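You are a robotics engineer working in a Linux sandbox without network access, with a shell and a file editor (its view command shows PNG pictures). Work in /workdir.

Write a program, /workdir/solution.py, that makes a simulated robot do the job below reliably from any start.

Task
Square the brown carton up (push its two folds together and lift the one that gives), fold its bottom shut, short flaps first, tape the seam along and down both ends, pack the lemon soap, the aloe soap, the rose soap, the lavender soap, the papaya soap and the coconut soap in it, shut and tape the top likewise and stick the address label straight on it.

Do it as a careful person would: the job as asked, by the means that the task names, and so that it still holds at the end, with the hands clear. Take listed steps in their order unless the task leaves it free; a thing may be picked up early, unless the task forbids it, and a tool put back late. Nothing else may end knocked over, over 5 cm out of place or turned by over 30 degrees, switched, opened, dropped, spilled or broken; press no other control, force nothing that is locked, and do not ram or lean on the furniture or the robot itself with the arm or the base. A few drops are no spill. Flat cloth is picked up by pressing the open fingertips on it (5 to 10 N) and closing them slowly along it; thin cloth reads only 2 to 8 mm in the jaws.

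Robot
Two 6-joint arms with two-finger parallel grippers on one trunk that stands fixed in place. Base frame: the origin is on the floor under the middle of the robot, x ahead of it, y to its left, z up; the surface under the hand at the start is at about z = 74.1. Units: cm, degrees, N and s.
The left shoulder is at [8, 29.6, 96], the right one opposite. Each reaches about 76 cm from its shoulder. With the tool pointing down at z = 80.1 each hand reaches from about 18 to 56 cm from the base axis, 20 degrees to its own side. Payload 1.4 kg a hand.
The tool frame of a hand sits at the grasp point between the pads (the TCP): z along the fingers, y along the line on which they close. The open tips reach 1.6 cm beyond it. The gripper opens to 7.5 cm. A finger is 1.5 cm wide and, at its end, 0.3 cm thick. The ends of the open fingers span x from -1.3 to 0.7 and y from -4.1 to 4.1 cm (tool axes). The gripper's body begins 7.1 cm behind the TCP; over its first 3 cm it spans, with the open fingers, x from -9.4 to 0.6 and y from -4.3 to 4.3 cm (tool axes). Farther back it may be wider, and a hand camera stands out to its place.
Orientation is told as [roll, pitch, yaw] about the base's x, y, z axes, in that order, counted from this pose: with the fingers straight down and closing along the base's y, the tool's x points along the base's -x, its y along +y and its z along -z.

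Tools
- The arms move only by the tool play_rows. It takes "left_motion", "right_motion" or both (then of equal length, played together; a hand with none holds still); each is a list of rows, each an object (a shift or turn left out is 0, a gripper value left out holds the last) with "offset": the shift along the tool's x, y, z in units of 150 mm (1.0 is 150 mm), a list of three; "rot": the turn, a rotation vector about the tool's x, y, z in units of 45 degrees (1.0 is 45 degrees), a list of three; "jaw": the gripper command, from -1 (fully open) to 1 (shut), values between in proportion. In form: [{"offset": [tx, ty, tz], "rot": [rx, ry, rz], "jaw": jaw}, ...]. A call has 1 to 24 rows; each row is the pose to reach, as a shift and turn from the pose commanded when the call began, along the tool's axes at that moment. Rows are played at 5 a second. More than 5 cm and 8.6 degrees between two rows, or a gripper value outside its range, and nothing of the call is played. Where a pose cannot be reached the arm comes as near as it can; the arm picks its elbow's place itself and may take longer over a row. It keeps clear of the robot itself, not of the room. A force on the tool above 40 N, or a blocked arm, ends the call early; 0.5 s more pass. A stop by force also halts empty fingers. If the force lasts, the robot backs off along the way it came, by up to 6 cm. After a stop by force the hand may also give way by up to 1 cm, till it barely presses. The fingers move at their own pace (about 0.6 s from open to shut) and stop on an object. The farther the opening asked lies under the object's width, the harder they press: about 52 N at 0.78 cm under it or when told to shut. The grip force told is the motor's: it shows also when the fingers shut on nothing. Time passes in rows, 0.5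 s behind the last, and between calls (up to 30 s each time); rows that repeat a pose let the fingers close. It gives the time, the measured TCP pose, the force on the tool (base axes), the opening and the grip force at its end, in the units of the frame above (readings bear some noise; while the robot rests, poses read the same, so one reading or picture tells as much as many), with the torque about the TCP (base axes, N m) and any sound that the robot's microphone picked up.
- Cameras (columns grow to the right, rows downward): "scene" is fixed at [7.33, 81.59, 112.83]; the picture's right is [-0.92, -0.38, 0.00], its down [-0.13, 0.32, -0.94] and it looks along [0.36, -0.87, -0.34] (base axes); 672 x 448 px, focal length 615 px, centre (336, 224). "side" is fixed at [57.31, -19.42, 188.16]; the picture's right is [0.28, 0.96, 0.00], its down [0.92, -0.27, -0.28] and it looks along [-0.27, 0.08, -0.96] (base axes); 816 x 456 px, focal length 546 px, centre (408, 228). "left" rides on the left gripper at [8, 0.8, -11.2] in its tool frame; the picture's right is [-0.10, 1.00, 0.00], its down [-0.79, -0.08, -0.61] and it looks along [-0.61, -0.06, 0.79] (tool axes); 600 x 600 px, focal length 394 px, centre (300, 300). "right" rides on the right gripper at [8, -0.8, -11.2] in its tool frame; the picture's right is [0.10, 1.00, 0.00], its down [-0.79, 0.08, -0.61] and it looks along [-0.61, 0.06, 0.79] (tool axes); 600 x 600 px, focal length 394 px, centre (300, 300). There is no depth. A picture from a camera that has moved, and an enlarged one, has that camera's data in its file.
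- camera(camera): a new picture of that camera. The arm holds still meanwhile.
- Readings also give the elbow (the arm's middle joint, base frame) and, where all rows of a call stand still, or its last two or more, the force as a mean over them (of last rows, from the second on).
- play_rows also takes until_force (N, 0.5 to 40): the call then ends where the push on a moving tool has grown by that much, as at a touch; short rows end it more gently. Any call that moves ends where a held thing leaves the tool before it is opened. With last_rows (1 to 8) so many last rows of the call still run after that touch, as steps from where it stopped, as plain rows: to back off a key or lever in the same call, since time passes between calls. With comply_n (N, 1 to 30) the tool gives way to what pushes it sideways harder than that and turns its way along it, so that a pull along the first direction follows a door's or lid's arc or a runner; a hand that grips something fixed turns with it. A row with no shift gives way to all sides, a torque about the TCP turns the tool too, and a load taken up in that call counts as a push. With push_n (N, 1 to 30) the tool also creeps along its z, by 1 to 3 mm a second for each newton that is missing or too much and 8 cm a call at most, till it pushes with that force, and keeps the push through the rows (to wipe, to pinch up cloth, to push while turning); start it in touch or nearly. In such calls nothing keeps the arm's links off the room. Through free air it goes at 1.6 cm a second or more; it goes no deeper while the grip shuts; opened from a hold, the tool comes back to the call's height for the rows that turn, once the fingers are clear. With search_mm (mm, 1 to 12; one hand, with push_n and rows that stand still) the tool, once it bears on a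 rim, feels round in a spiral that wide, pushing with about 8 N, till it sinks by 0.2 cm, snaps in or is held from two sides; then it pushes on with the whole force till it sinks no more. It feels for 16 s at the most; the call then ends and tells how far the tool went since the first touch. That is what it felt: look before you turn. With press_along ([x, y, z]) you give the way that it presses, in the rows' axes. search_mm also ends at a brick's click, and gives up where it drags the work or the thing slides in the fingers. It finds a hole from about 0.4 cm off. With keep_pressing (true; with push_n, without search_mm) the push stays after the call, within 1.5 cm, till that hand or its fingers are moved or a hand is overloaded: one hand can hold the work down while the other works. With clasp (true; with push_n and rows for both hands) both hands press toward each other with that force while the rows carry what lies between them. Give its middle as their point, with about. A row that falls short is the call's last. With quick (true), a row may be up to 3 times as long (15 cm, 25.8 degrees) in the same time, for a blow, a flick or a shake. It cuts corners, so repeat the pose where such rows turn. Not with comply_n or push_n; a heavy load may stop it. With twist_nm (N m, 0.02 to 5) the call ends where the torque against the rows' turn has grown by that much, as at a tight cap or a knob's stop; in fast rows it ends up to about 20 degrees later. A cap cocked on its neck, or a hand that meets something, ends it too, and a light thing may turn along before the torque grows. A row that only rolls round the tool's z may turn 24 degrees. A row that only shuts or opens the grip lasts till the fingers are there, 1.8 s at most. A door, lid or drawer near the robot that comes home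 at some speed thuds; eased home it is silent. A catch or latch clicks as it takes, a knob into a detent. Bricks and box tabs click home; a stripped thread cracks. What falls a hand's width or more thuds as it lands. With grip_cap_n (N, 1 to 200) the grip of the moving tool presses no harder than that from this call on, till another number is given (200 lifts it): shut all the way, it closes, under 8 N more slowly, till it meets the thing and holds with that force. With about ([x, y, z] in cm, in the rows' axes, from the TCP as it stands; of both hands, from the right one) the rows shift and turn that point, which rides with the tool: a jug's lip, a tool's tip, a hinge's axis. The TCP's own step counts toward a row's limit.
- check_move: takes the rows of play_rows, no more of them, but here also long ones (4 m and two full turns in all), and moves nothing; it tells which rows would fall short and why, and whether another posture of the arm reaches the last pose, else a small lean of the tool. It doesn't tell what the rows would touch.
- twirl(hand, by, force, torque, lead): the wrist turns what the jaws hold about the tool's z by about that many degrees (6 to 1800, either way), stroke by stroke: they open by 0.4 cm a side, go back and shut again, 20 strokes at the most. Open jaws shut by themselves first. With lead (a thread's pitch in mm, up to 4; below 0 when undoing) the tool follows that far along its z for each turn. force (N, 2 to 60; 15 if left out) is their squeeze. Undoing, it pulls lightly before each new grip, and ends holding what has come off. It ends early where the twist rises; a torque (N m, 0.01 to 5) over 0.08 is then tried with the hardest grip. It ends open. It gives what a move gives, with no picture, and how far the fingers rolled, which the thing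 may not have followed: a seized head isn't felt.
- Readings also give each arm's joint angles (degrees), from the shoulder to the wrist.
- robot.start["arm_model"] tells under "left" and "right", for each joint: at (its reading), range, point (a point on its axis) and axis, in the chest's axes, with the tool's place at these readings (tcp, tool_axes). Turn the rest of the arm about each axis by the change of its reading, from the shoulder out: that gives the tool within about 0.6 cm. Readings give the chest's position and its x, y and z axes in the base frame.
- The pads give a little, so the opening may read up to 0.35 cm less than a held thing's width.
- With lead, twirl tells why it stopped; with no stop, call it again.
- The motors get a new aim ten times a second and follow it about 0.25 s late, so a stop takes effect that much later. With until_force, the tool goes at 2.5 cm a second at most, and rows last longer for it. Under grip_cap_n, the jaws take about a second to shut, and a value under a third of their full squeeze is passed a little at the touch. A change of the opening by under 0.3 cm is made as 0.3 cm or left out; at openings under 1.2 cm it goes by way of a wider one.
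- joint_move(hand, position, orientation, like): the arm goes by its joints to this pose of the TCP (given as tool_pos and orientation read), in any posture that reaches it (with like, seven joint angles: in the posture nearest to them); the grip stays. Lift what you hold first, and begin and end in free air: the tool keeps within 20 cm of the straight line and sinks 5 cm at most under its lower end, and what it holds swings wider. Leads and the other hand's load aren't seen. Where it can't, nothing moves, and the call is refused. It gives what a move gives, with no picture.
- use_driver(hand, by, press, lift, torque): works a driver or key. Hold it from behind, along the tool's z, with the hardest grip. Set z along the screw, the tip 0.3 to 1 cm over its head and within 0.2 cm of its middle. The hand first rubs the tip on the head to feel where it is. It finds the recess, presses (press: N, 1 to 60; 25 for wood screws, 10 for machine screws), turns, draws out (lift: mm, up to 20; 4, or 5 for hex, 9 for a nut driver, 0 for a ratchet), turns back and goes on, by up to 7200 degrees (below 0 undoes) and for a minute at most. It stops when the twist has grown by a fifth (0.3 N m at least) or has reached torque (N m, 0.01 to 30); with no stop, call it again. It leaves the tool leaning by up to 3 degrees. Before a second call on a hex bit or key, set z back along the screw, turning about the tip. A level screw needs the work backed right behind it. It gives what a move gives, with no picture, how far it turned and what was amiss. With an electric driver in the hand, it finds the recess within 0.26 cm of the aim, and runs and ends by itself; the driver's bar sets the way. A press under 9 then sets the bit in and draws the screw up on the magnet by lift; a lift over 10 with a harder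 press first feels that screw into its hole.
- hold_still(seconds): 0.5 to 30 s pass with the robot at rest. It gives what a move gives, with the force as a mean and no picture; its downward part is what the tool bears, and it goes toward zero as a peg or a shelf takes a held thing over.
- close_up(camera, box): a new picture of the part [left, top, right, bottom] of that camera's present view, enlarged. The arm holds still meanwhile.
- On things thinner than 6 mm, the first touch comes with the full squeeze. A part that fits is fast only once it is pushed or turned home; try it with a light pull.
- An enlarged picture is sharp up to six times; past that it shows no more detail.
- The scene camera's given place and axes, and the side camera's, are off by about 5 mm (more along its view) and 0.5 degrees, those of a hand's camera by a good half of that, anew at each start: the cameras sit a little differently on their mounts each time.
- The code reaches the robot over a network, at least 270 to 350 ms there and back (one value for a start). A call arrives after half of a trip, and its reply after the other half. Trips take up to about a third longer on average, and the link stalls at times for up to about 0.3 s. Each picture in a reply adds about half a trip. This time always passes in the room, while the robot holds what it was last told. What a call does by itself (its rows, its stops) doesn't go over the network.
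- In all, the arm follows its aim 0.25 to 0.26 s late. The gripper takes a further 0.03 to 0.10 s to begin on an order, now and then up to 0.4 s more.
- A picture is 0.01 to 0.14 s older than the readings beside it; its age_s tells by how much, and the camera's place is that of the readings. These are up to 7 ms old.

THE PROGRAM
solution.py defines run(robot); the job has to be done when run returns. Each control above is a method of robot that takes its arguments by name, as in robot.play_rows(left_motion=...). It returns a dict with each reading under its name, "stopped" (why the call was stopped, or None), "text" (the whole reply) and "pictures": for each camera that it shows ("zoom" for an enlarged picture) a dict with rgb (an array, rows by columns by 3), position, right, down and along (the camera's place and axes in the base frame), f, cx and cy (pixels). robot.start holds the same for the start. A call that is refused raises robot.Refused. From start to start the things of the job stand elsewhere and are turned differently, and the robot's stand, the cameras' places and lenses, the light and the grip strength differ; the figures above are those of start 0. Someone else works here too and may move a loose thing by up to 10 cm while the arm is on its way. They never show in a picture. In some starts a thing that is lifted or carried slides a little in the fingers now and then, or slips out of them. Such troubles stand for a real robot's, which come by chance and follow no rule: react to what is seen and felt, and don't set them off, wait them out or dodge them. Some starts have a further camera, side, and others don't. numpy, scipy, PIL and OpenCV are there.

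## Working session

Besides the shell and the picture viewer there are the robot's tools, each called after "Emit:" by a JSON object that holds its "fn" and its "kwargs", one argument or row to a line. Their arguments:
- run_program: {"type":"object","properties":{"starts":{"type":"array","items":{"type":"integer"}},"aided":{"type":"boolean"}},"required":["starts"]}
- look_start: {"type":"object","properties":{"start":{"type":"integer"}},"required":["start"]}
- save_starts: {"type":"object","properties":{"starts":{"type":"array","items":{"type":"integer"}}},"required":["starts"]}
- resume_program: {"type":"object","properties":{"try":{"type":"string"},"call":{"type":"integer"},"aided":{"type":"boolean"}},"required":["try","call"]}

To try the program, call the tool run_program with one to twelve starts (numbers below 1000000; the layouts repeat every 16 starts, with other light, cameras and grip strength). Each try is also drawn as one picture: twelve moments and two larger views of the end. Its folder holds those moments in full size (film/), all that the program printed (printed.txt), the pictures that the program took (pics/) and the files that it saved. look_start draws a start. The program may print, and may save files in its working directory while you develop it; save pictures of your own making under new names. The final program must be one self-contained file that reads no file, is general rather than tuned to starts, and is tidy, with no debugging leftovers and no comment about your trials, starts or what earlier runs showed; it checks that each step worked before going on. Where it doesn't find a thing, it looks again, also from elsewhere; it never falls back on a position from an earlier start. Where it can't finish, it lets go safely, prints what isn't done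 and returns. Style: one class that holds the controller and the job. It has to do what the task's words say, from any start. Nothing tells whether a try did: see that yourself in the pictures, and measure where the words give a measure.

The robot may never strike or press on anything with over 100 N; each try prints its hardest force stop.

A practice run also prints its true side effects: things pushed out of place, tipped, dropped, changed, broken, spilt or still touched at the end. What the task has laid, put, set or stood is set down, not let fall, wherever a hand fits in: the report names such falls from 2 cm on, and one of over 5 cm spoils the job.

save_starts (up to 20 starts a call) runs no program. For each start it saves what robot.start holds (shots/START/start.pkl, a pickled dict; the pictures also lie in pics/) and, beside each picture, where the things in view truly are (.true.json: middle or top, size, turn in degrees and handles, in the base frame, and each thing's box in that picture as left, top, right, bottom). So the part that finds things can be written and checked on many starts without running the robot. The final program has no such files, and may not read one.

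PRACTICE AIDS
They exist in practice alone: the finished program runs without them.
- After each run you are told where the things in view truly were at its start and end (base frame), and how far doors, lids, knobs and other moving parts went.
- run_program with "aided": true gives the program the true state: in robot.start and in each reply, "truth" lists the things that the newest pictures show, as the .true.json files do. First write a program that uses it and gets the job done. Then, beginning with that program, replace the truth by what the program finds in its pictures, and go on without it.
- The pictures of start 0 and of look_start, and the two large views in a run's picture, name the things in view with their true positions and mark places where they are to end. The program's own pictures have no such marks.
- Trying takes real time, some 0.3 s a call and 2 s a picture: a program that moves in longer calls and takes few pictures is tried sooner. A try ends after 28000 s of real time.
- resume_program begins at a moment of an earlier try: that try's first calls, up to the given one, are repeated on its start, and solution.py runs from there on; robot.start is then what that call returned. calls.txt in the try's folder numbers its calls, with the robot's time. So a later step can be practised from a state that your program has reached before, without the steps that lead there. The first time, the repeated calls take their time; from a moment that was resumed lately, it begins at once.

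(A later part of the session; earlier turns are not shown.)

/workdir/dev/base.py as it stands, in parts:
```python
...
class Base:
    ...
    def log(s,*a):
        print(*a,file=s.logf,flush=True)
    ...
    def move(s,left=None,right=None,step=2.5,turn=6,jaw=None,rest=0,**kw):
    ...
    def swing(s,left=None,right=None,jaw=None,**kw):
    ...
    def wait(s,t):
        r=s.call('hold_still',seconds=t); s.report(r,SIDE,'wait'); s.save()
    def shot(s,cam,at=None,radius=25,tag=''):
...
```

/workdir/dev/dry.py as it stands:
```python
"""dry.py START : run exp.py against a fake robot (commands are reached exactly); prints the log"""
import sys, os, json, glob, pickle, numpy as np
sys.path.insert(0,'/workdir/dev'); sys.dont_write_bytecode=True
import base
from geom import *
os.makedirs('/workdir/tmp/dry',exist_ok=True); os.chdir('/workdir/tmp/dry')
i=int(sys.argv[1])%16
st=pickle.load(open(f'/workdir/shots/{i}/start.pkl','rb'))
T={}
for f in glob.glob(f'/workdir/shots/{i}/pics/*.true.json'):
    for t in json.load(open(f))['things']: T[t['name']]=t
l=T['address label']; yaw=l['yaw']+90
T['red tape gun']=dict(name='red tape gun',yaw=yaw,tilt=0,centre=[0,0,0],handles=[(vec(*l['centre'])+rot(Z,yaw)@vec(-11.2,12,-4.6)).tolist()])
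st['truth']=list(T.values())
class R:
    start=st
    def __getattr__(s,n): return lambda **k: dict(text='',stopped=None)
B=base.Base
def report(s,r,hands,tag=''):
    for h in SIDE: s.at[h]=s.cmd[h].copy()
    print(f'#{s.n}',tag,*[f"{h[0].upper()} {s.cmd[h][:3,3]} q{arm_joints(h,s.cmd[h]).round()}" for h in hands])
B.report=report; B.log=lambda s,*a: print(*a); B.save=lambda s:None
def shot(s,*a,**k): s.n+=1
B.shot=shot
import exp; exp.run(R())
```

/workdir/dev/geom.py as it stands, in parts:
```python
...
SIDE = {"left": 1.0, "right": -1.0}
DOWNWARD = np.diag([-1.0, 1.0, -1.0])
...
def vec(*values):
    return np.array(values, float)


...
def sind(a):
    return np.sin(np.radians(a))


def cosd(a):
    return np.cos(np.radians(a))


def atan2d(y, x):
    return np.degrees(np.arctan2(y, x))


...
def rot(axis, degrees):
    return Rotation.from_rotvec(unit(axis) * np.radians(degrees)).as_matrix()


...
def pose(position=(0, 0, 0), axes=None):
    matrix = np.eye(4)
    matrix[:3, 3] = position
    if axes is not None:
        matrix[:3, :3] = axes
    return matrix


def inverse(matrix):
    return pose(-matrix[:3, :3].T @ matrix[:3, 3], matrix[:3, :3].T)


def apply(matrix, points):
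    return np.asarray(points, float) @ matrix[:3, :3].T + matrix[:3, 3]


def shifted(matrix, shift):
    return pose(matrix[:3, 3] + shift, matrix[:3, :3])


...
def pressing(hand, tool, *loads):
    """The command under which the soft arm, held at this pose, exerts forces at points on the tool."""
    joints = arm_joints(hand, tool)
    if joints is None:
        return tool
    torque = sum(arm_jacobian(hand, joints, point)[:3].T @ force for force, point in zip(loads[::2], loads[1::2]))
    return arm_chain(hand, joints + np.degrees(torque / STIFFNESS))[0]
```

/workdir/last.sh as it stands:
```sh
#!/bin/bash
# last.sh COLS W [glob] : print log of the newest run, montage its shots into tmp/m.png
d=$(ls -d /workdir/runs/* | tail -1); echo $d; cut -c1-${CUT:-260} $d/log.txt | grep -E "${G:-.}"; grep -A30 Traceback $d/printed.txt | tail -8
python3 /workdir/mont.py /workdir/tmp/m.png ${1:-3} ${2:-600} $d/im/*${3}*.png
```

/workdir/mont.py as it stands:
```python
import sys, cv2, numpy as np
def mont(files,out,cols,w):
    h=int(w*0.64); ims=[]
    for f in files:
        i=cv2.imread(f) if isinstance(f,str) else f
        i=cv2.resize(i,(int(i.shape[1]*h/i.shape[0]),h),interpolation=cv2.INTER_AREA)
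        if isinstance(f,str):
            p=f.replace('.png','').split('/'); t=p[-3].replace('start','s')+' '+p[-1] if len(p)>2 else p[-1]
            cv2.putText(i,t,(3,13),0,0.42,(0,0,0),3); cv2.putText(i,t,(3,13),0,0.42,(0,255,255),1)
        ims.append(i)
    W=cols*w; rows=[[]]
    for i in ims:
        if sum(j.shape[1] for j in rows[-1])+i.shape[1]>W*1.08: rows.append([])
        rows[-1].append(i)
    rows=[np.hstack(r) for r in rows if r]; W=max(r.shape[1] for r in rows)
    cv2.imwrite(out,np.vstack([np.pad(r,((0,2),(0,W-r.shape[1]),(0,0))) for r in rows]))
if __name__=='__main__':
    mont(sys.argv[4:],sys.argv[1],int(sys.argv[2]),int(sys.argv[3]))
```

```bash
cd /workdir && for d in runs/026_*; do echo $d; cut -c1-200 $d/log.txt | sed -E 's/ [a-z]+f=-?0(\.[0-9])?//g'; done; python3 mont.py tmp/m.png 3 600 runs/026_start*/im/*f22*.png runs/026_start*/im/*lift2*.png
```

```text
runs/026_start0
#1 t=5.0  | L [34.9  6.2 75.8] e[ 0.4 -0.4  1.4] a0.8 F[-1.8  2.3  5.9] w0.0 | R [ 30.5 -36.2  75.7] e[-0.   0.1  0.3] a0.6 F[-0.9 -0.1  0.4] w0.0
#2 shot scene down: C[34.5, -7.9, 74.3] yaw-96.0 tilt0 G[40.0, -45.0, 78.1] yaw6.0 tilt0 kw=178 lw=2
   tips [-0.5 13.4  0.3] [ -0.5 -28.5   0. ] gap 41.9 rolls [np.float64(-25.9), np.float64(3.3)]
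#3 t=7.6  | L [34.7  3.9 75.8] e[0.2 0.5 0.7] a1.4 F[0.1 3.8 4.4] w0.0 | R [ 30.8 -34.1  75.6] e[ 0.3 -0.6  0.1] a1.3 F[ 0.2 -1.1  0.4] w0.0
#4 shot scene f4: C[34.6, -7.1, 74.3] yaw-96.0 tilt0 kw=178 lw=2
   tips [-0.5 11.   0.4] [ -0.4 -26.3  -0. ] gap 37.3 rolls [np.float64(-27.9), np.float64(7.3)]
#5 t=10.8  | L [34.8  3.6 76. ] e[ 0.3  4.5 -1.9] a11.1 F[ 0.5 13.8  3.5] w0.0 | R [ 30.8 -33.9  75.6] e[ 0.9 -4.4 -0.5] a11.7 F[ -1.  -10.9   1.1] w0.0
#6 shot scene f14: C[34.6, -7.1, 74.3] yaw-96.0 tilt0 kw=178 lw=2
   tips [-0.4 10.7  0.5] [ -0.4 -26.   -0. ] gap 36.7 rolls [np.float64(-29.1), np.float64(7.9)]
#7 t=13.5  | L [34.8  3.4 76. ] e[ 0.9  7.3 -4.2] a19.2 F[-0.4 20.1  2.2] w0.0 | R [ 30.8 -33.7  75.6] e[ 1.6 -7.3 -1.4] a20.1 F[ -2.7 -18.1   2. ] w0.0
#8 shot scene f22: C[34.6, -7.1, 74.3] yaw-96.0 tilt0 kw=178 lw=2
   tips [-0.3 10.5  0.6] [ -0.5 -25.8  -0. ] gap 36.3 rolls [np.float64(-29.6), np.float64(8.4)]
#9 t=15.9  | L [34.8  3.4 76. ] e[ 0.9  7.3 -4.2] a19.2 F[ 0.8 17.9  1.2] w0.0 | R [ 30.8 -33.6  78. ] e[ 1.3 -7.2 -1.7] a20.0 F[ -2.  -16.4  -1.5] w0.0
#10 shot scene lift: C[34.6, -7.1, 74.9] yaw-96.0 tilt4 kw=178 lw=2
   tips [-0.3 10.5  0.6] [ -0.4 -25.7   2.3] gap 36.2 rolls [np.float64(-29.6), np.float64(8.4)]
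#11 t=18.2  | L [34.9  3.  76.1] e[ 0.5  8.8 -4.6] a20.3 F[ 0.  21.5  3.3] w0.0 | R [ 30.9 -33.7  78.4] e[ 2.2 -7.2 -2.1] a21.7 F[ -1.4 -16.6   1. ] w0.0
#12 shot scene roll: C[34.7, -7.2, 75.1] yaw-96.0 tilt4 kw=178 lw=2
   tips [-0.2 10.3  0.6] [ -0.4 -25.6   2.8] gap 35.9 rolls [np.float64(-23.7), np.float64(15.7)]
#13 t=21.1  | L [34.9  3.3 76. ] e[ 0.9  7.2 -4.2] a19.4 F[ 0.9 21.1  7.5] w0.0 | R [ 31.9 -33.3  81.7] e[ 1.6 -7.  -1.1] a18.1 F[ -1.2 -18.8   2.1] w0.0
#14 shot scene lift2: C[35.0, -7.1, 76.0] yaw-94.0 tilt9 kw=178 lw=2
   tips [-0.2 10.4  0.6] [  0.7 -25.4   6.1] gap 35.8 rolls [np.float64(-29.4), np.float64(6.7)]
#15 t=23.9  | L [34.9  3.1 76.1] e[ 1.9  9.6 -6.8] a27.8 F[ 2.2 27.4  6.1] w0.0 | R [ 32.2 -33.1  82.1] e[ 2.5 -9.7 -1.9] a26.4 F[ -1.9 -25.5   3.6] w0.0
#16 shot scene f30: C[35.1, -7.0, 76.2] yaw-94.0 tilt10 G[40.0, -45.0, 78.1] yaw6.0 tilt0 kw=178 lw=2
   tips [-0.2 10.2  0.7] [  1.  -25.1   6.5] gap 35.3 rolls [np.float64(-29.8), np.float64(7.3)]
#17 t=26.6  | L [34.9  3.4 76. ] e[ 2.4  7.3 -5.6] a23.5 F[ 1.4 25.7  2.7] w0.0 | R [ 31.6 -33.1  82.3] e[ 3.6 -9.3 -3.3] a29.1 F[ -1.4 -22.4   3.9] w0.0
#18 shot scene roll: C[34.8, -7.0, 76.2] yaw-95.0 tilt10 kw=178 lw=2
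   tips [-0.3 10.3  0.7] [  0.3 -24.9   6.8] gap 35.2 rolls [np.float64(-38.7), np.float64(18.0)]
runs/026_start6
#1 t=5.7  | L [37.9  8.7 78.1] e[ 0.2 -0.1  0.6] a0.8 F[-1.  -0.8  0.7] w0.0 | R [ 47.2 -33.2  78.7] e[0.3 0.1 0.6] a1.0 F[0.2 0.1 1.3] w0.0
#2 t=7.0  | L [38.   8.5 77.2] e[0. 0. 0.] a0.0 F[ 0.6  0.2 -0.4] w0.0 | R [ 47.1 -33.3  77.1] e[0. 0. 0.] a0.0 F[ 0.3 -0.7 -0.1] w0.0 stopped in row 1 (left hand): the force on the tool passed its li
#3 shot scene down: C[42.0, -5.1, 75.4] yaw-78.0 tilt0 G[47.2, -42.7, 79.2] yaw10.0 tilt0 kw=178 lw=2 rw=2
   tips [-0.5 13.4  0.6] [ -0.3 -28.5   0.4] gap 42.0 rolls [np.float64(-25.4), np.float64(3.1)]
#4 t=9.6  | L [38.6  7.2 77. ] e[-0.1  1.6  0.6] a2.3 F[-2.3  5.7  8.9] w0.0 | R [ 46.9 -31.9  77. ] e[ 1.  -1.7  0.9] a3.8 F[ 1.5 -2.6  5.3] w0.0
#5 shot scene f4: C[42.0, -5.0, 75.4] yaw-78.0 tilt0 G[47.2, -42.7, 79.2] yaw10.0 tilt0 kw=178 lw=2 rw=2
   tips [-0.2 12.1  0.5] [ -0.2 -27.    0.3] gap 39.1 rolls [np.float64(-27.3), np.float64(5.4)]
#6 t=13.1  | L [38.9  6.2 77.2] e[-1.6  5.1 -2.8] a12.7 F[-3.7 13.7  5.6] w0.0 | R [ 46.7 -30.7  77. ] e[ 3.3 -5.6  0.5] a13.7 F[  4.3 -11.    1.6] w0.0
#7 shot scene f14: C[41.7, -4.3, 75.4] yaw-77.0 tilt0 G[47.2, -42.7, 79.2] yaw10.0 tilt0 kw=178 lw=2 rw=2
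   tips [-0.1 11.   0.7] [ -0.2 -25.8   0.3] gap 36.8 rolls [np.float64(-29.2), np.float64(7.3)]
#8 t=16.3  | L [39.1  6.1 77.3] e[-2.2  8.3 -6.1] a22.3 F[-5.8 19.7  4.1] w0.0 | R [ 46.6 -30.3  77. ] e[ 5.3 -9.  -0.3] a22.7 F[  5.  -17.9   3.6] w0.0
#9 shot scene f22: C[41.6, -4.3, 75.4] yaw-77.0 tilt0 G[47.2, -42.7, 79.2] yaw10.0 tilt0 kw=178 lw=2 rw=2
   tips [ 0.  10.8  0.8] [ -0.2 -25.4   0.3] gap 36.2 rolls [np.float64(-29.5), np.float64(7.8)]
#10 t=18.9  | L [39.1  6.1 77.3] e[-2.2  8.3 -6.1] a22.3 F[-4.2 18.7  3.1] w0.0 | R [ 46.2 -30.2  79.1] e[ 4.4 -8.9 -1.2] a21.5 F[  3.3 -16.9   0.1] w0.0
#11 shot scene lift: C[41.5, -4.3, 75.4] yaw-78.0 tilt0 G[47.2, -42.7, 79.2] yaw10.0 tilt0 kw=170.7 lw=9.3 rw=9.3
   tips [ 0.  10.8  0.8] [ -0.6 -25.2   2.4] gap 36.0 rolls [np.float64(-29.5), np.float64(8.3)]
#12 t=21.3  | L [39.2  5.7 77.3] e[-2.9  9.8 -6.5] a23.8 F[-6.1 22.6  5.9] w0.0 | R [ 46.2 -30.3  80.4] e[ 4.5 -8.7 -0.9] a22.5 F[  1.8 -17.6   3.2] w0.0
#13 shot scene roll: C[41.6, -4.4, 75.4] yaw-78.0 tilt0 G[47.2, -42.7, 79.2] yaw10.0 tilt0 kw=165.3 lw=14.7 rw=14.7
   tips [ 0.1 10.6  0.7] [ -0.6 -25.1   3.7] gap 35.7 rolls [np.float64(-23.5), np.float64(15.7)]
#14 t=24.1  | L [39.1  6.  77.2] e[-2.1  8.2 -6.1] a22.8 F[-5.2 21.   8.3] w0.0 | R [ 46.5 -28.8  83.8] e[ 4.3 -7.7  0.4] a17.7 F[  4.7 -16.6   5.8] w0.0
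#15 shot scene lift2: C[41.7, -4.3, 75.4] yaw-77.0 tilt0 kw=152.6 lw=27.4 rw=27.4
   tips [ 0.1 10.7  0.7] [ -0.  -23.9   7.1] gap 34.6 rolls [np.float64(-29.0), np.float64(8.5)]
runs/026_start9
#1 t=5.0  | L [37.4 10.6 75.5] e[ 0.3 -0.4  1.3] a0.5 F[-1.9  2.7  8.6] w0.0 | R [ 40.1 -32.   75.7] e[0.4 0.  0.7] a0.8 F[ 0.4 -0.4  6.6] w0.0
#2 shot scene down: C[39.3, -3.3, 74.2] yaw-87.0 tilt0 G[43.6, -40.0, 78.0] yaw3.0 tilt0 kw=178 lw=2 rw=2
   tips [-0.7 13.3  0.1] [ -0.1 -28.6   0.2] gap 41.9 rolls [np.float64(-25.6), np.float64(3.3)]
#3 t=7.6  | L [37.7  8.8 75.5] e[0.1 1.  0.4] a1.6 F[-0.5  1.6  1.2] w0.0 | R [ 40.1 -31.4  75.7] e[ 0.7 -2.3  0.5] a4.8 F[ 1.  -5.5  6.9] w0.0
#4 shot scene f4: C[39.3, -3.4, 74.2] yaw-87.0 tilt0 G[43.6, -40.0, 78.0] yaw3.0 tilt0 kw=178 lw=2 rw=2
   tips [-0.4 11.5  0.2] [ -0.1 -28.    0.2] gap 39.5 rolls [np.float64(-27.8), np.float64(3.6)]
#5 t=11.0  | L [37.6  8.2 75.6] e[-0.6  4.5 -2.2] a11.5 F[-2.1 10.5  4.1] w0.0 | R [ 40.  -30.3  75.7] e[ 1.8 -5.8 -0.1] a14.1 F[  0.3 -12.9   5.4] w0.0
#6 shot scene f14: C[39.3, -3.4, 74.2] yaw-87.0 tilt0 G[43.6, -40.0, 78.0] yaw3.0 tilt0 kw=178 lw=2 rw=2
   tips [-0.5 10.8  0.3] [ -0.1 -26.8   0.2] gap 37.7 rolls [np.float64(-28.8), np.float64(5.4)]
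#7 t=13.8  | L [37.6  8.  75.7] e[-0.7  7.4 -4.6] a19.7 F[-1.5 19.2  2. ] w0.0 | R [ 40.  -30.   75.8] e[ 2.8 -9.  -1. ] a22.3 F[  0.8 -19.6   4.6] w0.0
#8 shot scene f22: C[39.3, -3.4, 74.2] yaw-87.0 tilt0 G[43.6, -40.0, 78.0] yaw3.0 tilt0 kw=178 lw=2 rw=2
   tips [-0.6 10.6  0.4] [ -0.2 -26.6   0.2] gap 37.2 rolls [np.float64(-29.3), np.float64(5.9)]
#9 t=16.2  | L [37.6  8.  75.7] e[-0.7  7.4 -4.6] a19.7 F[-1.8 17.6  3.4] w0.0 | R [ 39.4 -29.9  77.7] e[ 1.9 -8.9 -1.9] a21.9 F[  0.8 -18.9   0.9] w0.0
#10 shot scene lift: C[39.2, -3.4, 74.2] yaw-88.0 tilt0 G[43.6, -40.0, 78.0] yaw3.0 tilt0 kw=171.4 lw=8.6 rw=8.6
   tips [-0.6 10.6  0.4] [ -0.7 -26.4   2.1] gap 37.0 rolls [np.float64(-29.3), np.float64(6.2)]
#11 t=18.7  | L [37.6  7.7 75.8] e[-1.4  8.9 -5. ] a21.3 F[-2.5 21.5  3.5] w0.0 | R [ 39.4 -30.   78.4] e[ 2.6 -8.5 -1.9] a22.9 F[  0.  -18.8   1.1] w0.0
#12 shot scene roll: C[39.2, -3.4, 74.2] yaw-88.0 tilt0 G[43.6, -40.0, 78.0] yaw3.0 tilt0 kw=168.4 lw=11.6 rw=11.6
   tips [-0.6 10.5  0.4] [ -0.7 -26.3   2.9] gap 36.8 rolls [np.float64(-22.9), np.float64(13.5)]
#13 t=21.5  | L [37.6  7.9 75.8] e[-0.7  7.4 -4.5] a20.5 F[-1.3 19.   5.1] w0.0 | R [ 39.7 -28.7  81.9] e[ 1.7 -7.9 -0.8] a18.0 F[  0.4 -18.3   5.8] w0.0
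#14 shot scene lift2: C[39.2, -3.4, 74.2] yaw-87.0 tilt0 G[43.6, -40.0, 78.0] yaw3.0 tilt0 kw=155.5 lw=24.5 rw=24.5
   tips [-0.5 10.6  0.4] [ -0.4 -25.3   6.4] gap 35.8 rolls [np.float64(-28.5), np.float64(6.2)]
#15 t=24.3  | L [37.6  7.8 75.9] e[-0.3 10.  -7.1] a28.5 F[-1.4 28.2  5.1] w0.0 | R [ 39.7 -28.1  82.7] e[  2.9 -10.6  -1.2] a25.9 F[ -0.7 -22.4   9.3] w0.0
#16 shot scene f30: C[39.2, -3.4, 74.2] yaw-87.0 tilt0 kw=152 lw=28 rw=28
   tips [-0.6 10.4  0.5] [ -0.3 -24.6   7.2] gap 35.0 rolls [np.float64(-29.3), np.float64(7.0)]
#17 t=27.1  | L [37.6  8.1 75.7] e[ 0.7  7.7 -5.9] a24.1 F[-2.6 26.6  3.6] w0.0 | R [ 39.5 -27.6  84.3] e[ 3.8 -9.1 -1.1] a24.9 F[ -0.3 -24.6  15. ] w0.0
#18 shot scene roll: C[39.2, -3.4, 74.2] yaw-87.0 tilt0 kw=144.5 lw=35.5 rw=35.5
   tips [-0.6 10.5  0.5] [ -0.6 -23.7   8.9] gap 34.2 rolls [np.float64(-38.3), np.float64(21.0)]
```

View /workdir/tmp/m.png

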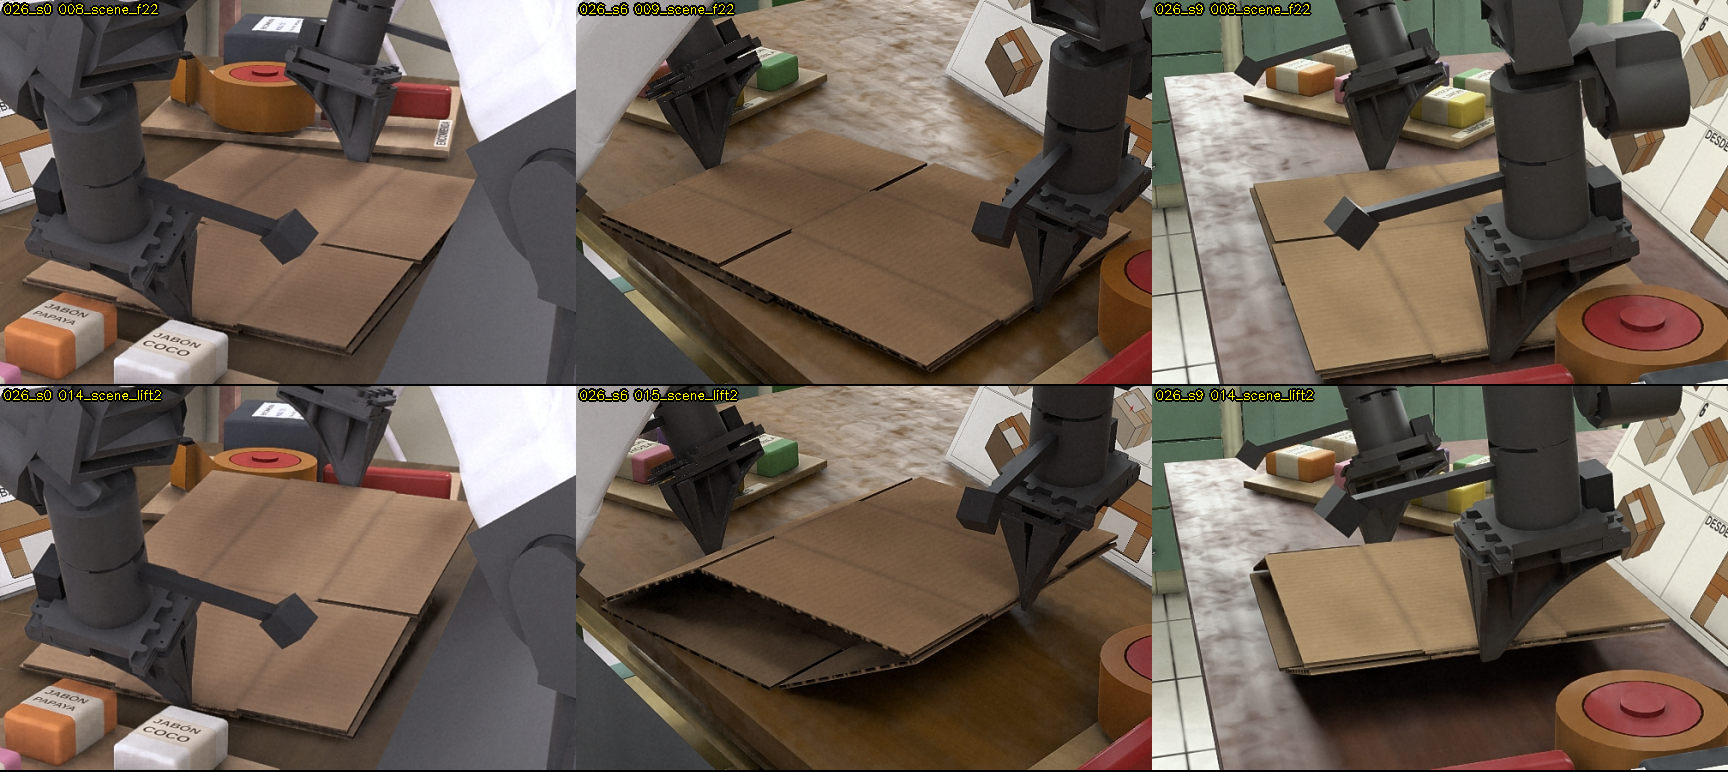

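```bash
cd /workdir && cat > dev/exp.py <<'EOF'
from base import *
TIP=vec(-0.3,0,1.6)
def run(robot):
    s=Base(robot,('026_start0',10))
    F=s.mem['F']
    def tip(h,p,roll,f=(0,0,0)):
        A=rot(X,roll)@rot(Y,-10)@DOWNWARD
        return pressing(h,F@pose(vec(*p)-A@TIP,A),F[:3,:3]@vec(*f),TIP)
    mid=apply(F,(0,-8,4))
    def look(tag):
        s.shot('scene',mid,16,tag)
        l,r=[apply(inverse(F)@s.at[h],TIP) for h in SIDE]
        rolls=vec(*[atan2d(*((F[:3,:3].T@s.at[h][:3,2])[1:]*[1,-1])) for h in SIDE])
        s.log('   tips',l,r,'gap',round(l[1]-r[1],1),'rolls',rolls)
        return s.truth['brown carton left wall']['now']>4
    s.shot('scene',apply(F,(0,11.8,1)),3)
    for ll,rl in [(-28,-5),(-28,-12),(-28,-20),(-36,-20),(-44,-20),(-44,-10),(-20,-10),(-12,-10)]:
        s.move(left=tip('left',(0,11.3,0),ll,(0,-22,-6)),right=tip('right',(0,-27.5,3),rl,(0,22,0)),step=0.6,turn=2)
        if look(f'{ll}_{rl}'): break
EOF
```

```text
(no output)
```

Emit:
{"fn": "resume_program", "kwargs": {
  "try": "026_start0",
  "call": 10,
  "aided": true
}}

```text
start 0: the program ran to its end; ended at 20 s after 3 calls; force stops 0; side effects: soap carton is still touched; soap carton back is still touched; picture: runs/027_start0/film.png
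truly, at the start (base frame, cm): brown carton middle [34.5, -7.9, 74.3], turned -96.0 degrees; lemon soap middle [43.6, 34.5, 76.6], turned 170.0 degrees; brown carton inside top [30.0, -7.5, 82.4], turned -96.0 degrees; aloe soap middle [35.3, 36.0, 76.6], turned 170.0 degrees; rose soap middle [41.8, 24.1, 76.6], turned 170.0 degrees; lavender soap middle [33.5, 25.5, 76.6], turned 170.0 degrees; papaya soap middle [40.0, 13.7, 76.6], turned 170.0 degrees; coconut soap middle [31.7, 15.1, 76.6], turned 170.0 degrees; address label middle [43.1, -58.7, 82.7], turned -84.0 degrees; soap board middle [37.7, 25.4, 74.6], turned 170.0 degrees; brown carton left bottom flap middle [26.1, -4.1, 74.9], turned to 0.0 degrees (shut 90.0, open 0.0); brown carton front bottom flap middle [25.4, -7.0, 74.3], turned to 0.0 degrees (shut 90.0, open 0.0); brown carton left wall middle [34.8, -5.0, 74.9], turned to 2.0 degrees (shut 90.0, open 0.0); brown carton left top flap middle [43.5, -5.9, 74.9], turned to 0.0 degrees (shut 90.0, open 0.0); brown carton back bottom flap middle [23.7, -22.9, 75.2], turned to 0.0 degrees (shut 90.0, open 0.0); brown carton front top flap middle [43.5, -8.9, 74.3], turned to 0.0 degrees (shut 90.0, open 0.0)
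truly, at the end (base frame, cm): brown carton middle [34.9, -7.1, 74.3], turned -95.0 degrees; lemon soap middle [43.6, 34.5, 76.6], turned 170.0 degrees; brown carton inside top [30.4, -6.8, 82.4], turned -95.0 degrees; aloe soap middle [35.3, 36.0, 76.6], turned 170.0 degrees; rose soap middle [41.8, 24.1, 76.6], turned 170.0 degrees; lavender soap middle [33.5, 25.5, 76.6], turned 170.0 degrees; papaya soap middle [40.0, 13.7, 76.6], turned 170.0 degrees; coconut soap middle [31.7, 15.1, 76.6], turned 170.0 degrees; address label middle [43.1, -58.7, 82.7], turned -84.0 degrees; brown carton right wall middle [33.3, -25.9, 76.1], turned to 13.0 degrees (shut 90.0, open 0.0); brown carton left wall middle [35.2, -3.9, 76.5], turned to 13.0 degrees (shut 90.0, open 0.0); brown carton back wall middle [33.6, -22.7, 78.3], turned to 167.0 degrees (shut 90.0, open 0.0); brown carton right bottom flap middle [24.6, -25.2, 76.1], turned to -0.0 degrees (shut 90.0, open 0.0); brown carton left bottom flap middle [26.4, -3.2, 76.5], turned to -0.0 degrees (shut 90.0, open 0.0); brown carton left top flap middle [43.9, -4.6, 76.5], turned to -0.0 degrees (shut 90.0, open 0.0); brown carton back bottom flap middle [24.5, -21.9, 78.3], turned to -0.0 degrees (shut 90.0, open 0.0)
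truly, parts that move: brown carton left bottom flap turns from 90 (shut) to 0 (open) degrees: 0 at the start, 0 to 0 on the way, -0 at the end; brown carton front bottom flap turns from 90 (shut) to 0 (open) degrees: 0 at the start, 0 to 0 on the way, 0 at the end; brown carton left wall turns from 90 (shut) to 0 (open) degrees: 2 at the start, 2 to 13 on the way, 13 at the end; brown carton left top flap turns from 90 (shut) to 0 (open) degrees: 0 at the start, 0 to 0 on the way, -0 at the end; brown carton back bottom flap turns from 90 (shut) to 0 (open) degrees: 0 at the start, 0 to 0 on the way, -0 at the end; brown carton front top flap turns from 90 (shut) to 0 (open) degrees: 0 at the start, 0 to 0 on the way, 0 at the end; brown carton back wall turns from 90 (shut) to 0 (open) degrees: 178 at the start, 167 to 178 on the way, 167 at the end; brown carton back top flap turns from 90 (shut) to 0 (open) degrees: 0 at the start, 0 to 0 on the way, 0 at the end
```

```bash
cd /workdir && CUT=200 ./last.sh 3 600 | sed -E 's/ [a-z]+f=-?0(\.[0-9])?//g'
```

```text
/workdir/runs/027_start0
#11 shot scene : C[34.6, -7.1, 74.9] yaw-96.0 tilt4 kw=178 lw=2
#12 t=19.1  | L [34.8  3.4 76. ] e[ 1.2  6.9 -3.5] a17.8 F[ 0.4 20.7  7.3] w0.0 | R [ 31.9 -33.5  78.7] e[ 0.8 -7.2 -0.6] a18.5 F[ -0.6 -20.    2.9] w0.0
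#13 shot scene -28_-5: C[34.9, -7.1, 74.3] yaw-95.0 tilt0 kw=167 lw=13
   tips [-0.3 10.5  0.6] [  0.6 -25.7   3.1] gap 36.2 rolls [-29.5   0.5]
```

```bash
cd /workdir
cat runs/024_start15/exp_copy.py; cut -c1-220 runs/024_start15/log.txt; ls runs/02[0-4]_start15/im/*.png | wc -l;  python3 mont.py tmp/m.png 3 600 runs/024_start15/im/*.png
```

```text
from base import *
TIP=vec(-0.3,0,1.6)
def run(robot):
    s=Base(robot,('010_start15',26))
    zt=s.mem['zt']
    def clasp(h,c,yaw,psi,gap=0,f=0,beta=42):
        sg=SIDE[h]; R=rot(Z,yaw)
        A=R@rot(Y,psi)@rot(X,-sg*(90-beta))@rot(Z,sg*90)@DOWNWARD
        p=vec(*c)+R@vec(0,sg*(11.36+.4+gap),0)
        return pressing(h,pose(p-A@TIP,A),-sg*f*R[:,1],TIP)
    def both(*a,**k): return {h:clasp(h,*a,**k) for h in SIDE}
    c=vec(42.3,1.6,zt+8.3); p0=-25
    s.move(right=shifted(s.cmd['right'],(0,-4,3)))
    s.swing(**both(c+10*Z,-9,p0,5),jaw={'left':7.5,'right':7.5})
    s.move(**both(c,-9,p0,2.5))
    s.move(**both(c,-9,p0,0,10),step=.7,rest=2)
    for dz in (-1.5,-3,0):
        s.move(**both(c+dz*Z,-9,p0,0,10),step=.5,rest=3)
    s.shot('side',c,22)
    for dz in (1.5,3,4.5):
        s.move(left=clasp('left',c+dz*Z,-9,p0,0,10),right=clasp('right',c+(dz-1)*Z,-9,p0,0,10),step=.5,rest=3)
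        s.shot('side',c,22)
        s.log(s.truth['brown carton left wall']['centre'],s.truth['brown carton right wall']['centre'])
    for dz in (0,-1.5,-3):
        s.move(**both(c+dz*Z,-9,p0,0,10),step=.5,rest=3)
#27 t=78.9  | R [ 39.5 -18.7  91.5] e[-0.5  0.1 -0.9] a1.3 F[-0.6  0.1 -1. ] w0.0
#28 t=82.1  | L [44.6 19.5 94.1] e[ 0.1  0.3 -0.6] a0.7 F[ 0.2  0.4 -0.1] w7.51 | R [ 39.  -15.9  94.4] e[ 0.  -0.1 -0.3] a0.9 F[2.5 0.1 0. ] w7.51
#29 t=84.1  | L [44.6 16.9 85.2] e[0.4 0.2 0.6] a1.4 F[-0.6 -0.3 -0.1] w7.51 | R [ 39.6 -13.5  85.3] e[ 0.2 -0.1  0.6] a0.9 F[ 0.2 -1.1  1.5] w7.51
#30 t=86.9  | L [42.9 12.7 84.8] e[ 0.9  0.8 -0.9] a3.3 F[ 2.   6.  -1.1] w7.51 | R [38.9 -9.5 86. ] e[-0.2 -0.8 -0.6] a2.2 F[-1.9 -5.8  0.9] w7.51
#31 t=89.1  | L [42.8 12.7 84.7] e[0.9 0.8 0.4] a2.1 F[1.4 5.5 1. ] w7.51 | R [38.9 -9.3 84.9] e[-0.2 -0.6 -0.2] a1.6 F[-2.3 -6.4  3.3] w7.51
#32 t=91.3  | L [43.  13.1 83.3] e[1.1 1.2 0.5] a2.6 F[1.8 7.5 1.2] w7.51 | R [39.  -9.6 83.5] e[-0.2 -0.9 -0.2] a2.0 F[-3.2 -9.1  3.6] w7.51
#33 t=94.2  | L [42.3 12.5 85.1] e[ 0.3  0.6 -0.7] a1.9 F[ 0.9  2.1 -1.3] w7.51 | R [39.  -9.1 86.1] e[-0.2 -0.4 -0.5] a0.6 F[-0.8 -1.7 -0.3] w7.51
#34 shot side : C[42.4, -0.8, 78.9] yaw-105.0 tilt19 kbf=-0.3 kw=54.5 lbf=1.4 ltf=0.8 lw=125.5 rbf=-0 rtf=-0 rw=125.5
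#35 shot side : C[42.4, -0.8, 78.9] yaw-105.0 tilt19 kbf=-0.3 kw=54.5 lbf=1.4 ltf=0.8 lw=125.5 rbf=-0 rtf=-0 rw=125.5
#36 t=97.3  | L [42.  12.4 86.4] e[ 0.   0.5 -0.8] a2.1 F[ 0.5  1.7 -1.1] w7.51 | R [38.9 -9.1 86.7] e[-0.2 -0.4 -0.5] a0.6 F[-0.3 -1.4 -0.5] w7.51
#37 shot side : C[42.3, -1.0, 79.2] yaw-105.0 tilt20 kbf=-0.3 kw=53.5 lbf=1.4 ltf=0.8 lw=126.5 rbf=-0 rtf=-0 rw=126.5
[45.5, 11.3, 90.8] [40.1, -9.0, 83.3]
#38 t=100.1  | L [42.  12.3 87.9] e[-0.   0.5 -0.9] a2.0 F[ 0.2  1.5 -1. ] w7.51 | R [38.9 -9.  88.1] e[-0.1 -0.3 -0.5] a0.6 F[-0.5 -1.3 -0.3] w7.51
#39 shot side : C[42.1, -1.2, 79.4] yaw-105.0 tilt22 kbf=-0.3 kw=53 lbf=1.4 ltf=0.8 lw=127 rbf=-0 rtf=-0 rw=127
[45.3, 10.9, 91.3] [40.0, -9.2, 83.3]
#40 t=102.8  | L [42.  12.3 89.4] e[ 0.   0.4 -0.9] a2.1 F[ 0.3  1.5 -1.3] w7.51 | R [38.8 -9.1 89.6] e[-0.2 -0.3 -0.5] a0.6 F[-0.3 -1.4 -0.5] w7.51
#41 shot side : C[42.0, -1.4, 79.5] yaw-104.0 tilt22 kw=53.2 lbf=1.4 ltf=0.8 lw=126.8 rbf=-0 rtf=-0 rw=126.8
[45.0, 10.5, 91.5] [40.0, -9.6, 83.3]
#42 t=106.7  | L [42.5 12.3 86.2] e[0.5 0.5 0.4] a1.2 F[ 1.   3.  -0.1] w7.51 | R [39.3 -8.9 86.9] e[ 0.2 -0.2  0.3] a0.4 F[-0.8 -2.5  1.7] w7.51
#43 t=108.9  | L [42.7 12.8 84.9] e[0.8 0.9 0.6] a1.8 F[0.9 5.5 0.8] w7.51 | R [39.2 -9.2 85.4] e[ 0.  -0.5  0.3] a0.9 F[-1.9 -6.2  3.2] w7.51
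#44 t=111.2  | L [43.  13.2 83.6] e[1.1 1.3 0.8] a2.6 F[1.4 8.8 1.8] w7.51 | R [39.1 -9.5 83.9] e[-0.1 -0.8  0.3] a1.5 F[ -3.2 -10.1   4.9] w7.51
29
```

View /workdir/tmp/m.png

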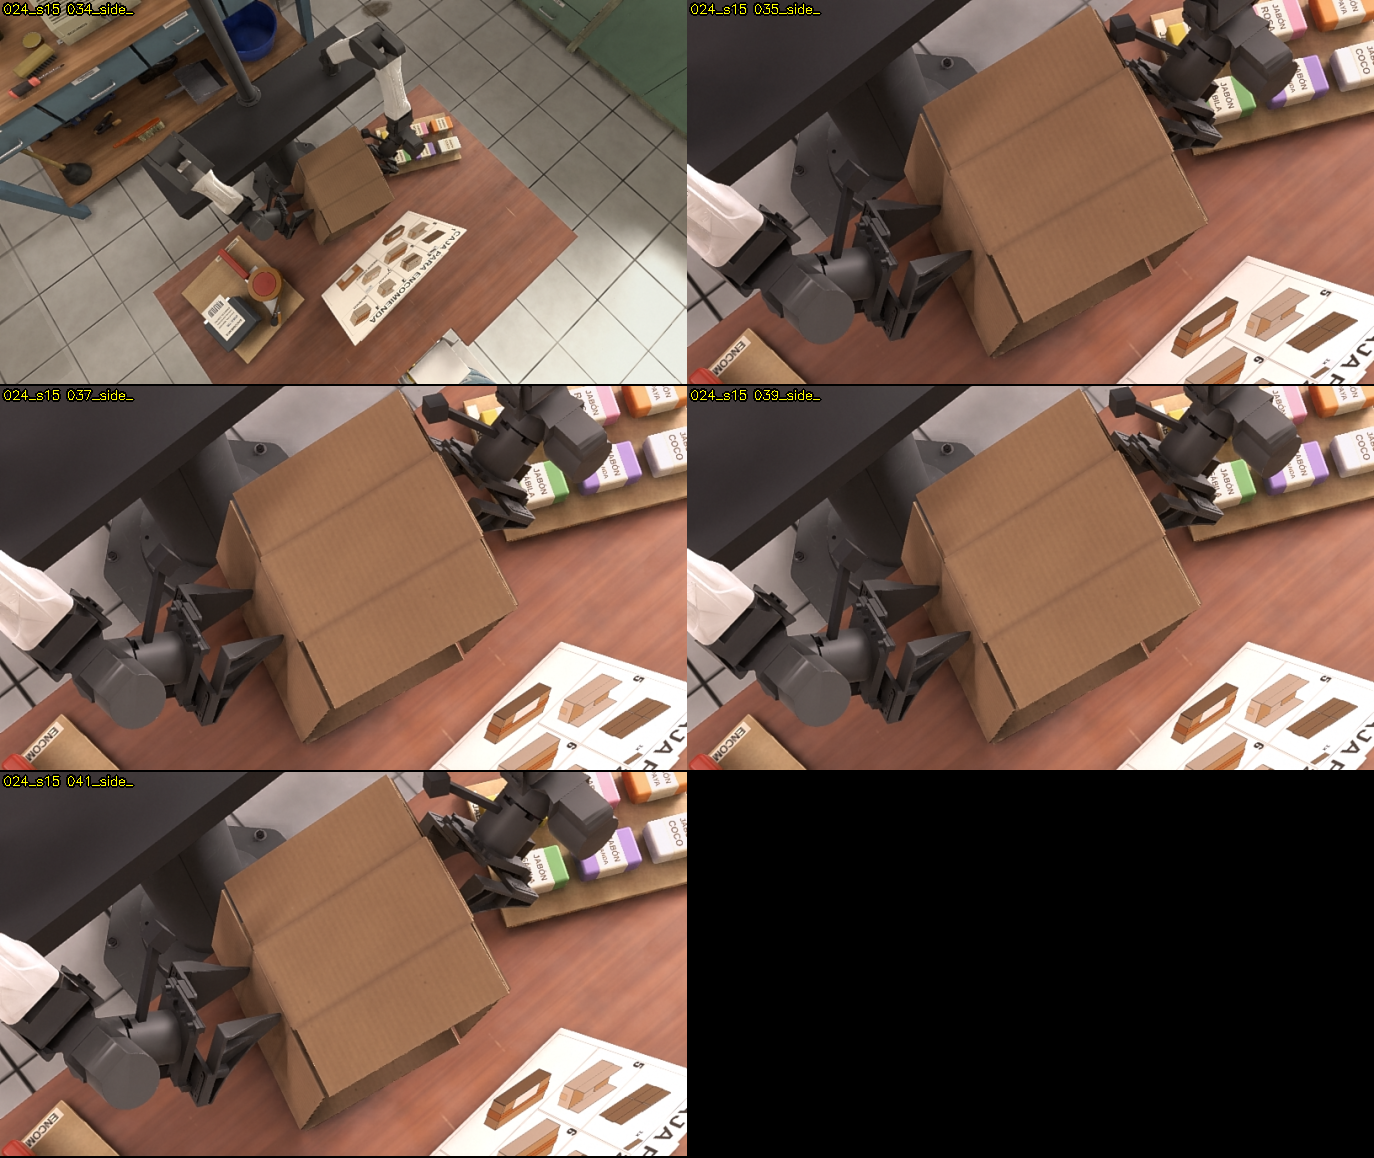

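```bash
cd /workdir && cat > dev/steps.py <<'EOF'
from base import *
TIP=vec(-0.3,0,1.6)
def front(s):
    c=s.truth['brown carton']
    return pose((c['centre'][0],c['centre'][1],s.mem['zt']),rot(Z,c['yaw']+90))
def square(s,hold=7,shift=9):
    s.mem['zt']=s.truth['brown carton']['foot_top_z'][0]
    F=front(s)
    def tip(h,p,roll,f=(0,0,0)):
        A=rot(X,roll)@rot(Y,-10)@DOWNWARD
        return pressing(h,F@pose(vec(*p)-A@TIP,A),F[:3,:3]@vec(*f),TIP)
    mid=apply(F,(0,-8,6))
    s.move(left=[tip('left',(0,12.8,12),-20),tip('left',(0,12.8,2.5),-28)],right=[tip('right',(0,-28.6,12),-8),tip('right',(0,-28.6,2.5),-8)],jaw={'left':0,'right':0})
    s.move(left=tip('left',(0,12.8,-.3),-28,(0,0,-4)),right=tip('right',(0,-28.6,-.3),-8,(0,0,-3)),step=.5)
    s.move(left=[tip('left',(0,11.3,0),-28,(0,-f,-5)) for f in (4,20)],right=[tip('right',(0,-27.5,0),-8,(0,f,-2)) for f in (4,20)],step=.8,turn=3)
    def at(t):
        I=lambda a,b: np.interp(t,a,b)
        sh=shift*min(1,1-cosd(t)); f=I([20,35,60,90,115],[20,9,5,3.5,5])
        r=I([30,90],[16,13.5])
        return (tip('left',(0,I([20,60],[11.3,11.6])-sh,0),I([70,112],[-28,-52]),(0,-f,I([20,40],[-5,-2]))),
                tip('right',(0,-11.5-sh-r*cosd(t),r*sind(t)+I([60,120],[-.7,.6])),I([25,90],[-8,22]),(0,f,I([20,90,115],[0,0,-3]))))
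    def arc(a,b,**k):
        l,r=zip(*[at(t) for t in np.linspace(a,b,int((b-a)/5)+2)]); s.move(left=l,right=r,**k)
    arc(5,20,step=.8); s.shot('scene',mid,18,'pop')
    arc(20,115,step=1.5); s.shot('scene',mid,18,'115')
    def over(t,f,down):
        return tip('right',(0,-11-shift-13.5*cosd(t)-.5*sind(t),0.4+13.5*sind(t)-.5*cosd(t)),22,(0,f,-down))
    s.move(right=over(117,3,7),step=1)
    s.move(left=[tip('left',(0,17-shift,3.5),-52),tip('left',(0,28-shift,13),-30)],step=3)
    s.move(right=[over(125,2.5,9),over(137,2,10)],step=1)
    s.wait(hold); s.shot('scene',mid,18,'held')
    s.move(right=[over(130,2,6),over(115,1,2),over(100,0,0),over(80,0,0)],step=1.5)
    s.shot('scene',mid,18,'free')
EOF
cat > dev/exp.py <<'EOF'
from steps import *
def run(robot):
    s=Base(robot)
    square(s)
    F=front(s); zt=s.mem['zt']; yaw=atan2d(F[1,0],F[0,0])
    def clasp(h,c,psi,gap=0,f=0,beta=45):
        sg=SIDE[h]; R=rot(Z,yaw)
        A=R@rot(Y,psi)@rot(X,-sg*(90-beta))@rot(Z,sg*90)@DOWNWARD
        p=vec(*c)+R@vec(0,sg*(11.36+.4+gap),0)
        return pressing(h,pose(p-A@TIP,A),-sg*f*R[:,1],TIP)
    def both(*a,**k): return {h:clasp(h,*a,**k) for h in SIDE}
    c=apply(F,(0,0,8.3)); p0=-25
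    s.move(right=shifted(s.cmd['right'],(0,-3,5)))
    s.swing(**both(c+10*Z,p0,5),jaw={'left':6,'right':6})
    s.move(**both(c,p0,2.5))
    s.move(**both(c,p0,0,9),step=.7,rest=2)
    for dz in (2,5,9):
        s.move(**both(c+dz*Z,p0,0,9),step=.7,rest=3)
        s.shot('scene',c,20,f'lift{dz}')
EOF
for i in 9 6 0; do python3 dev/dry.py $i 2>&1| grep -E "margin|Error"; done; echo ok
```

```text
  !! margin left 0.2 [ 14.4  19.5 149.2 -31.   60.  117.8]
  !! margin left -3.6 [ 20.9  20.9 145.6 -36.   58.8 121.6]
    if m<-0.5: raise RuntimeError('unreachable')
RuntimeError: unreachable
ok
```

```bash
cd /workdir && sed -i 's/p0=-25/p0=-12/' dev/exp.py; for i in 9 6 0; do python3 dev/dry.py $i 2>&1| grep -E "margin|Error"; done; echo ok
```

```text
  !! margin left -1.9 [ 12.5  19.8 141.4 -12.9  54.4 119.9]
    if m<-0.5: raise RuntimeError('unreachable')
RuntimeError: unreachable
ok
```

```bash
cd /workdir && sed -i 's/p0=-12/p0=0/' dev/exp.py; for i in 9 6 0; do python3 dev/dry.py $i 2>&1| grep -E "margin|Error"; done; cat > last.sh <<'EOF'
#!/bin/bash
# last.sh COLS W [glob] : print logs of the newest run (all its starts), montage its shots into tmp/m.png
n=$(ls /workdir/runs | tail -1 | cut -d_ -f1)
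for d in /workdir/runs/${n}_*; do echo $d; sed -E 's/ [a-z]+f=-?0(\.[0-9])?\b//g; s/ kw=[0-9.]+//' $d/log.txt | cut -c1-${CUT:-230} | grep -E "${G:-.}"; grep -A30 Traceback $d/printed.txt | tail -5; done
python3 /workdir/mont.py /workdir/tmp/m.png ${1:-3} ${2:-600} /workdir/runs/${n}_*/im/*${3}*.png
EOF
echo ok
```

```text
  !! margin right 0.9 [-9.2 45.8 66.9 87.1 48.8 61.2]
  !! margin left -2.8 [ 10.9  22.7 133.4   2.7  49.3 120.8]
    if m<-0.5: raise RuntimeError('unreachable')
RuntimeError: unreachable
ok
```

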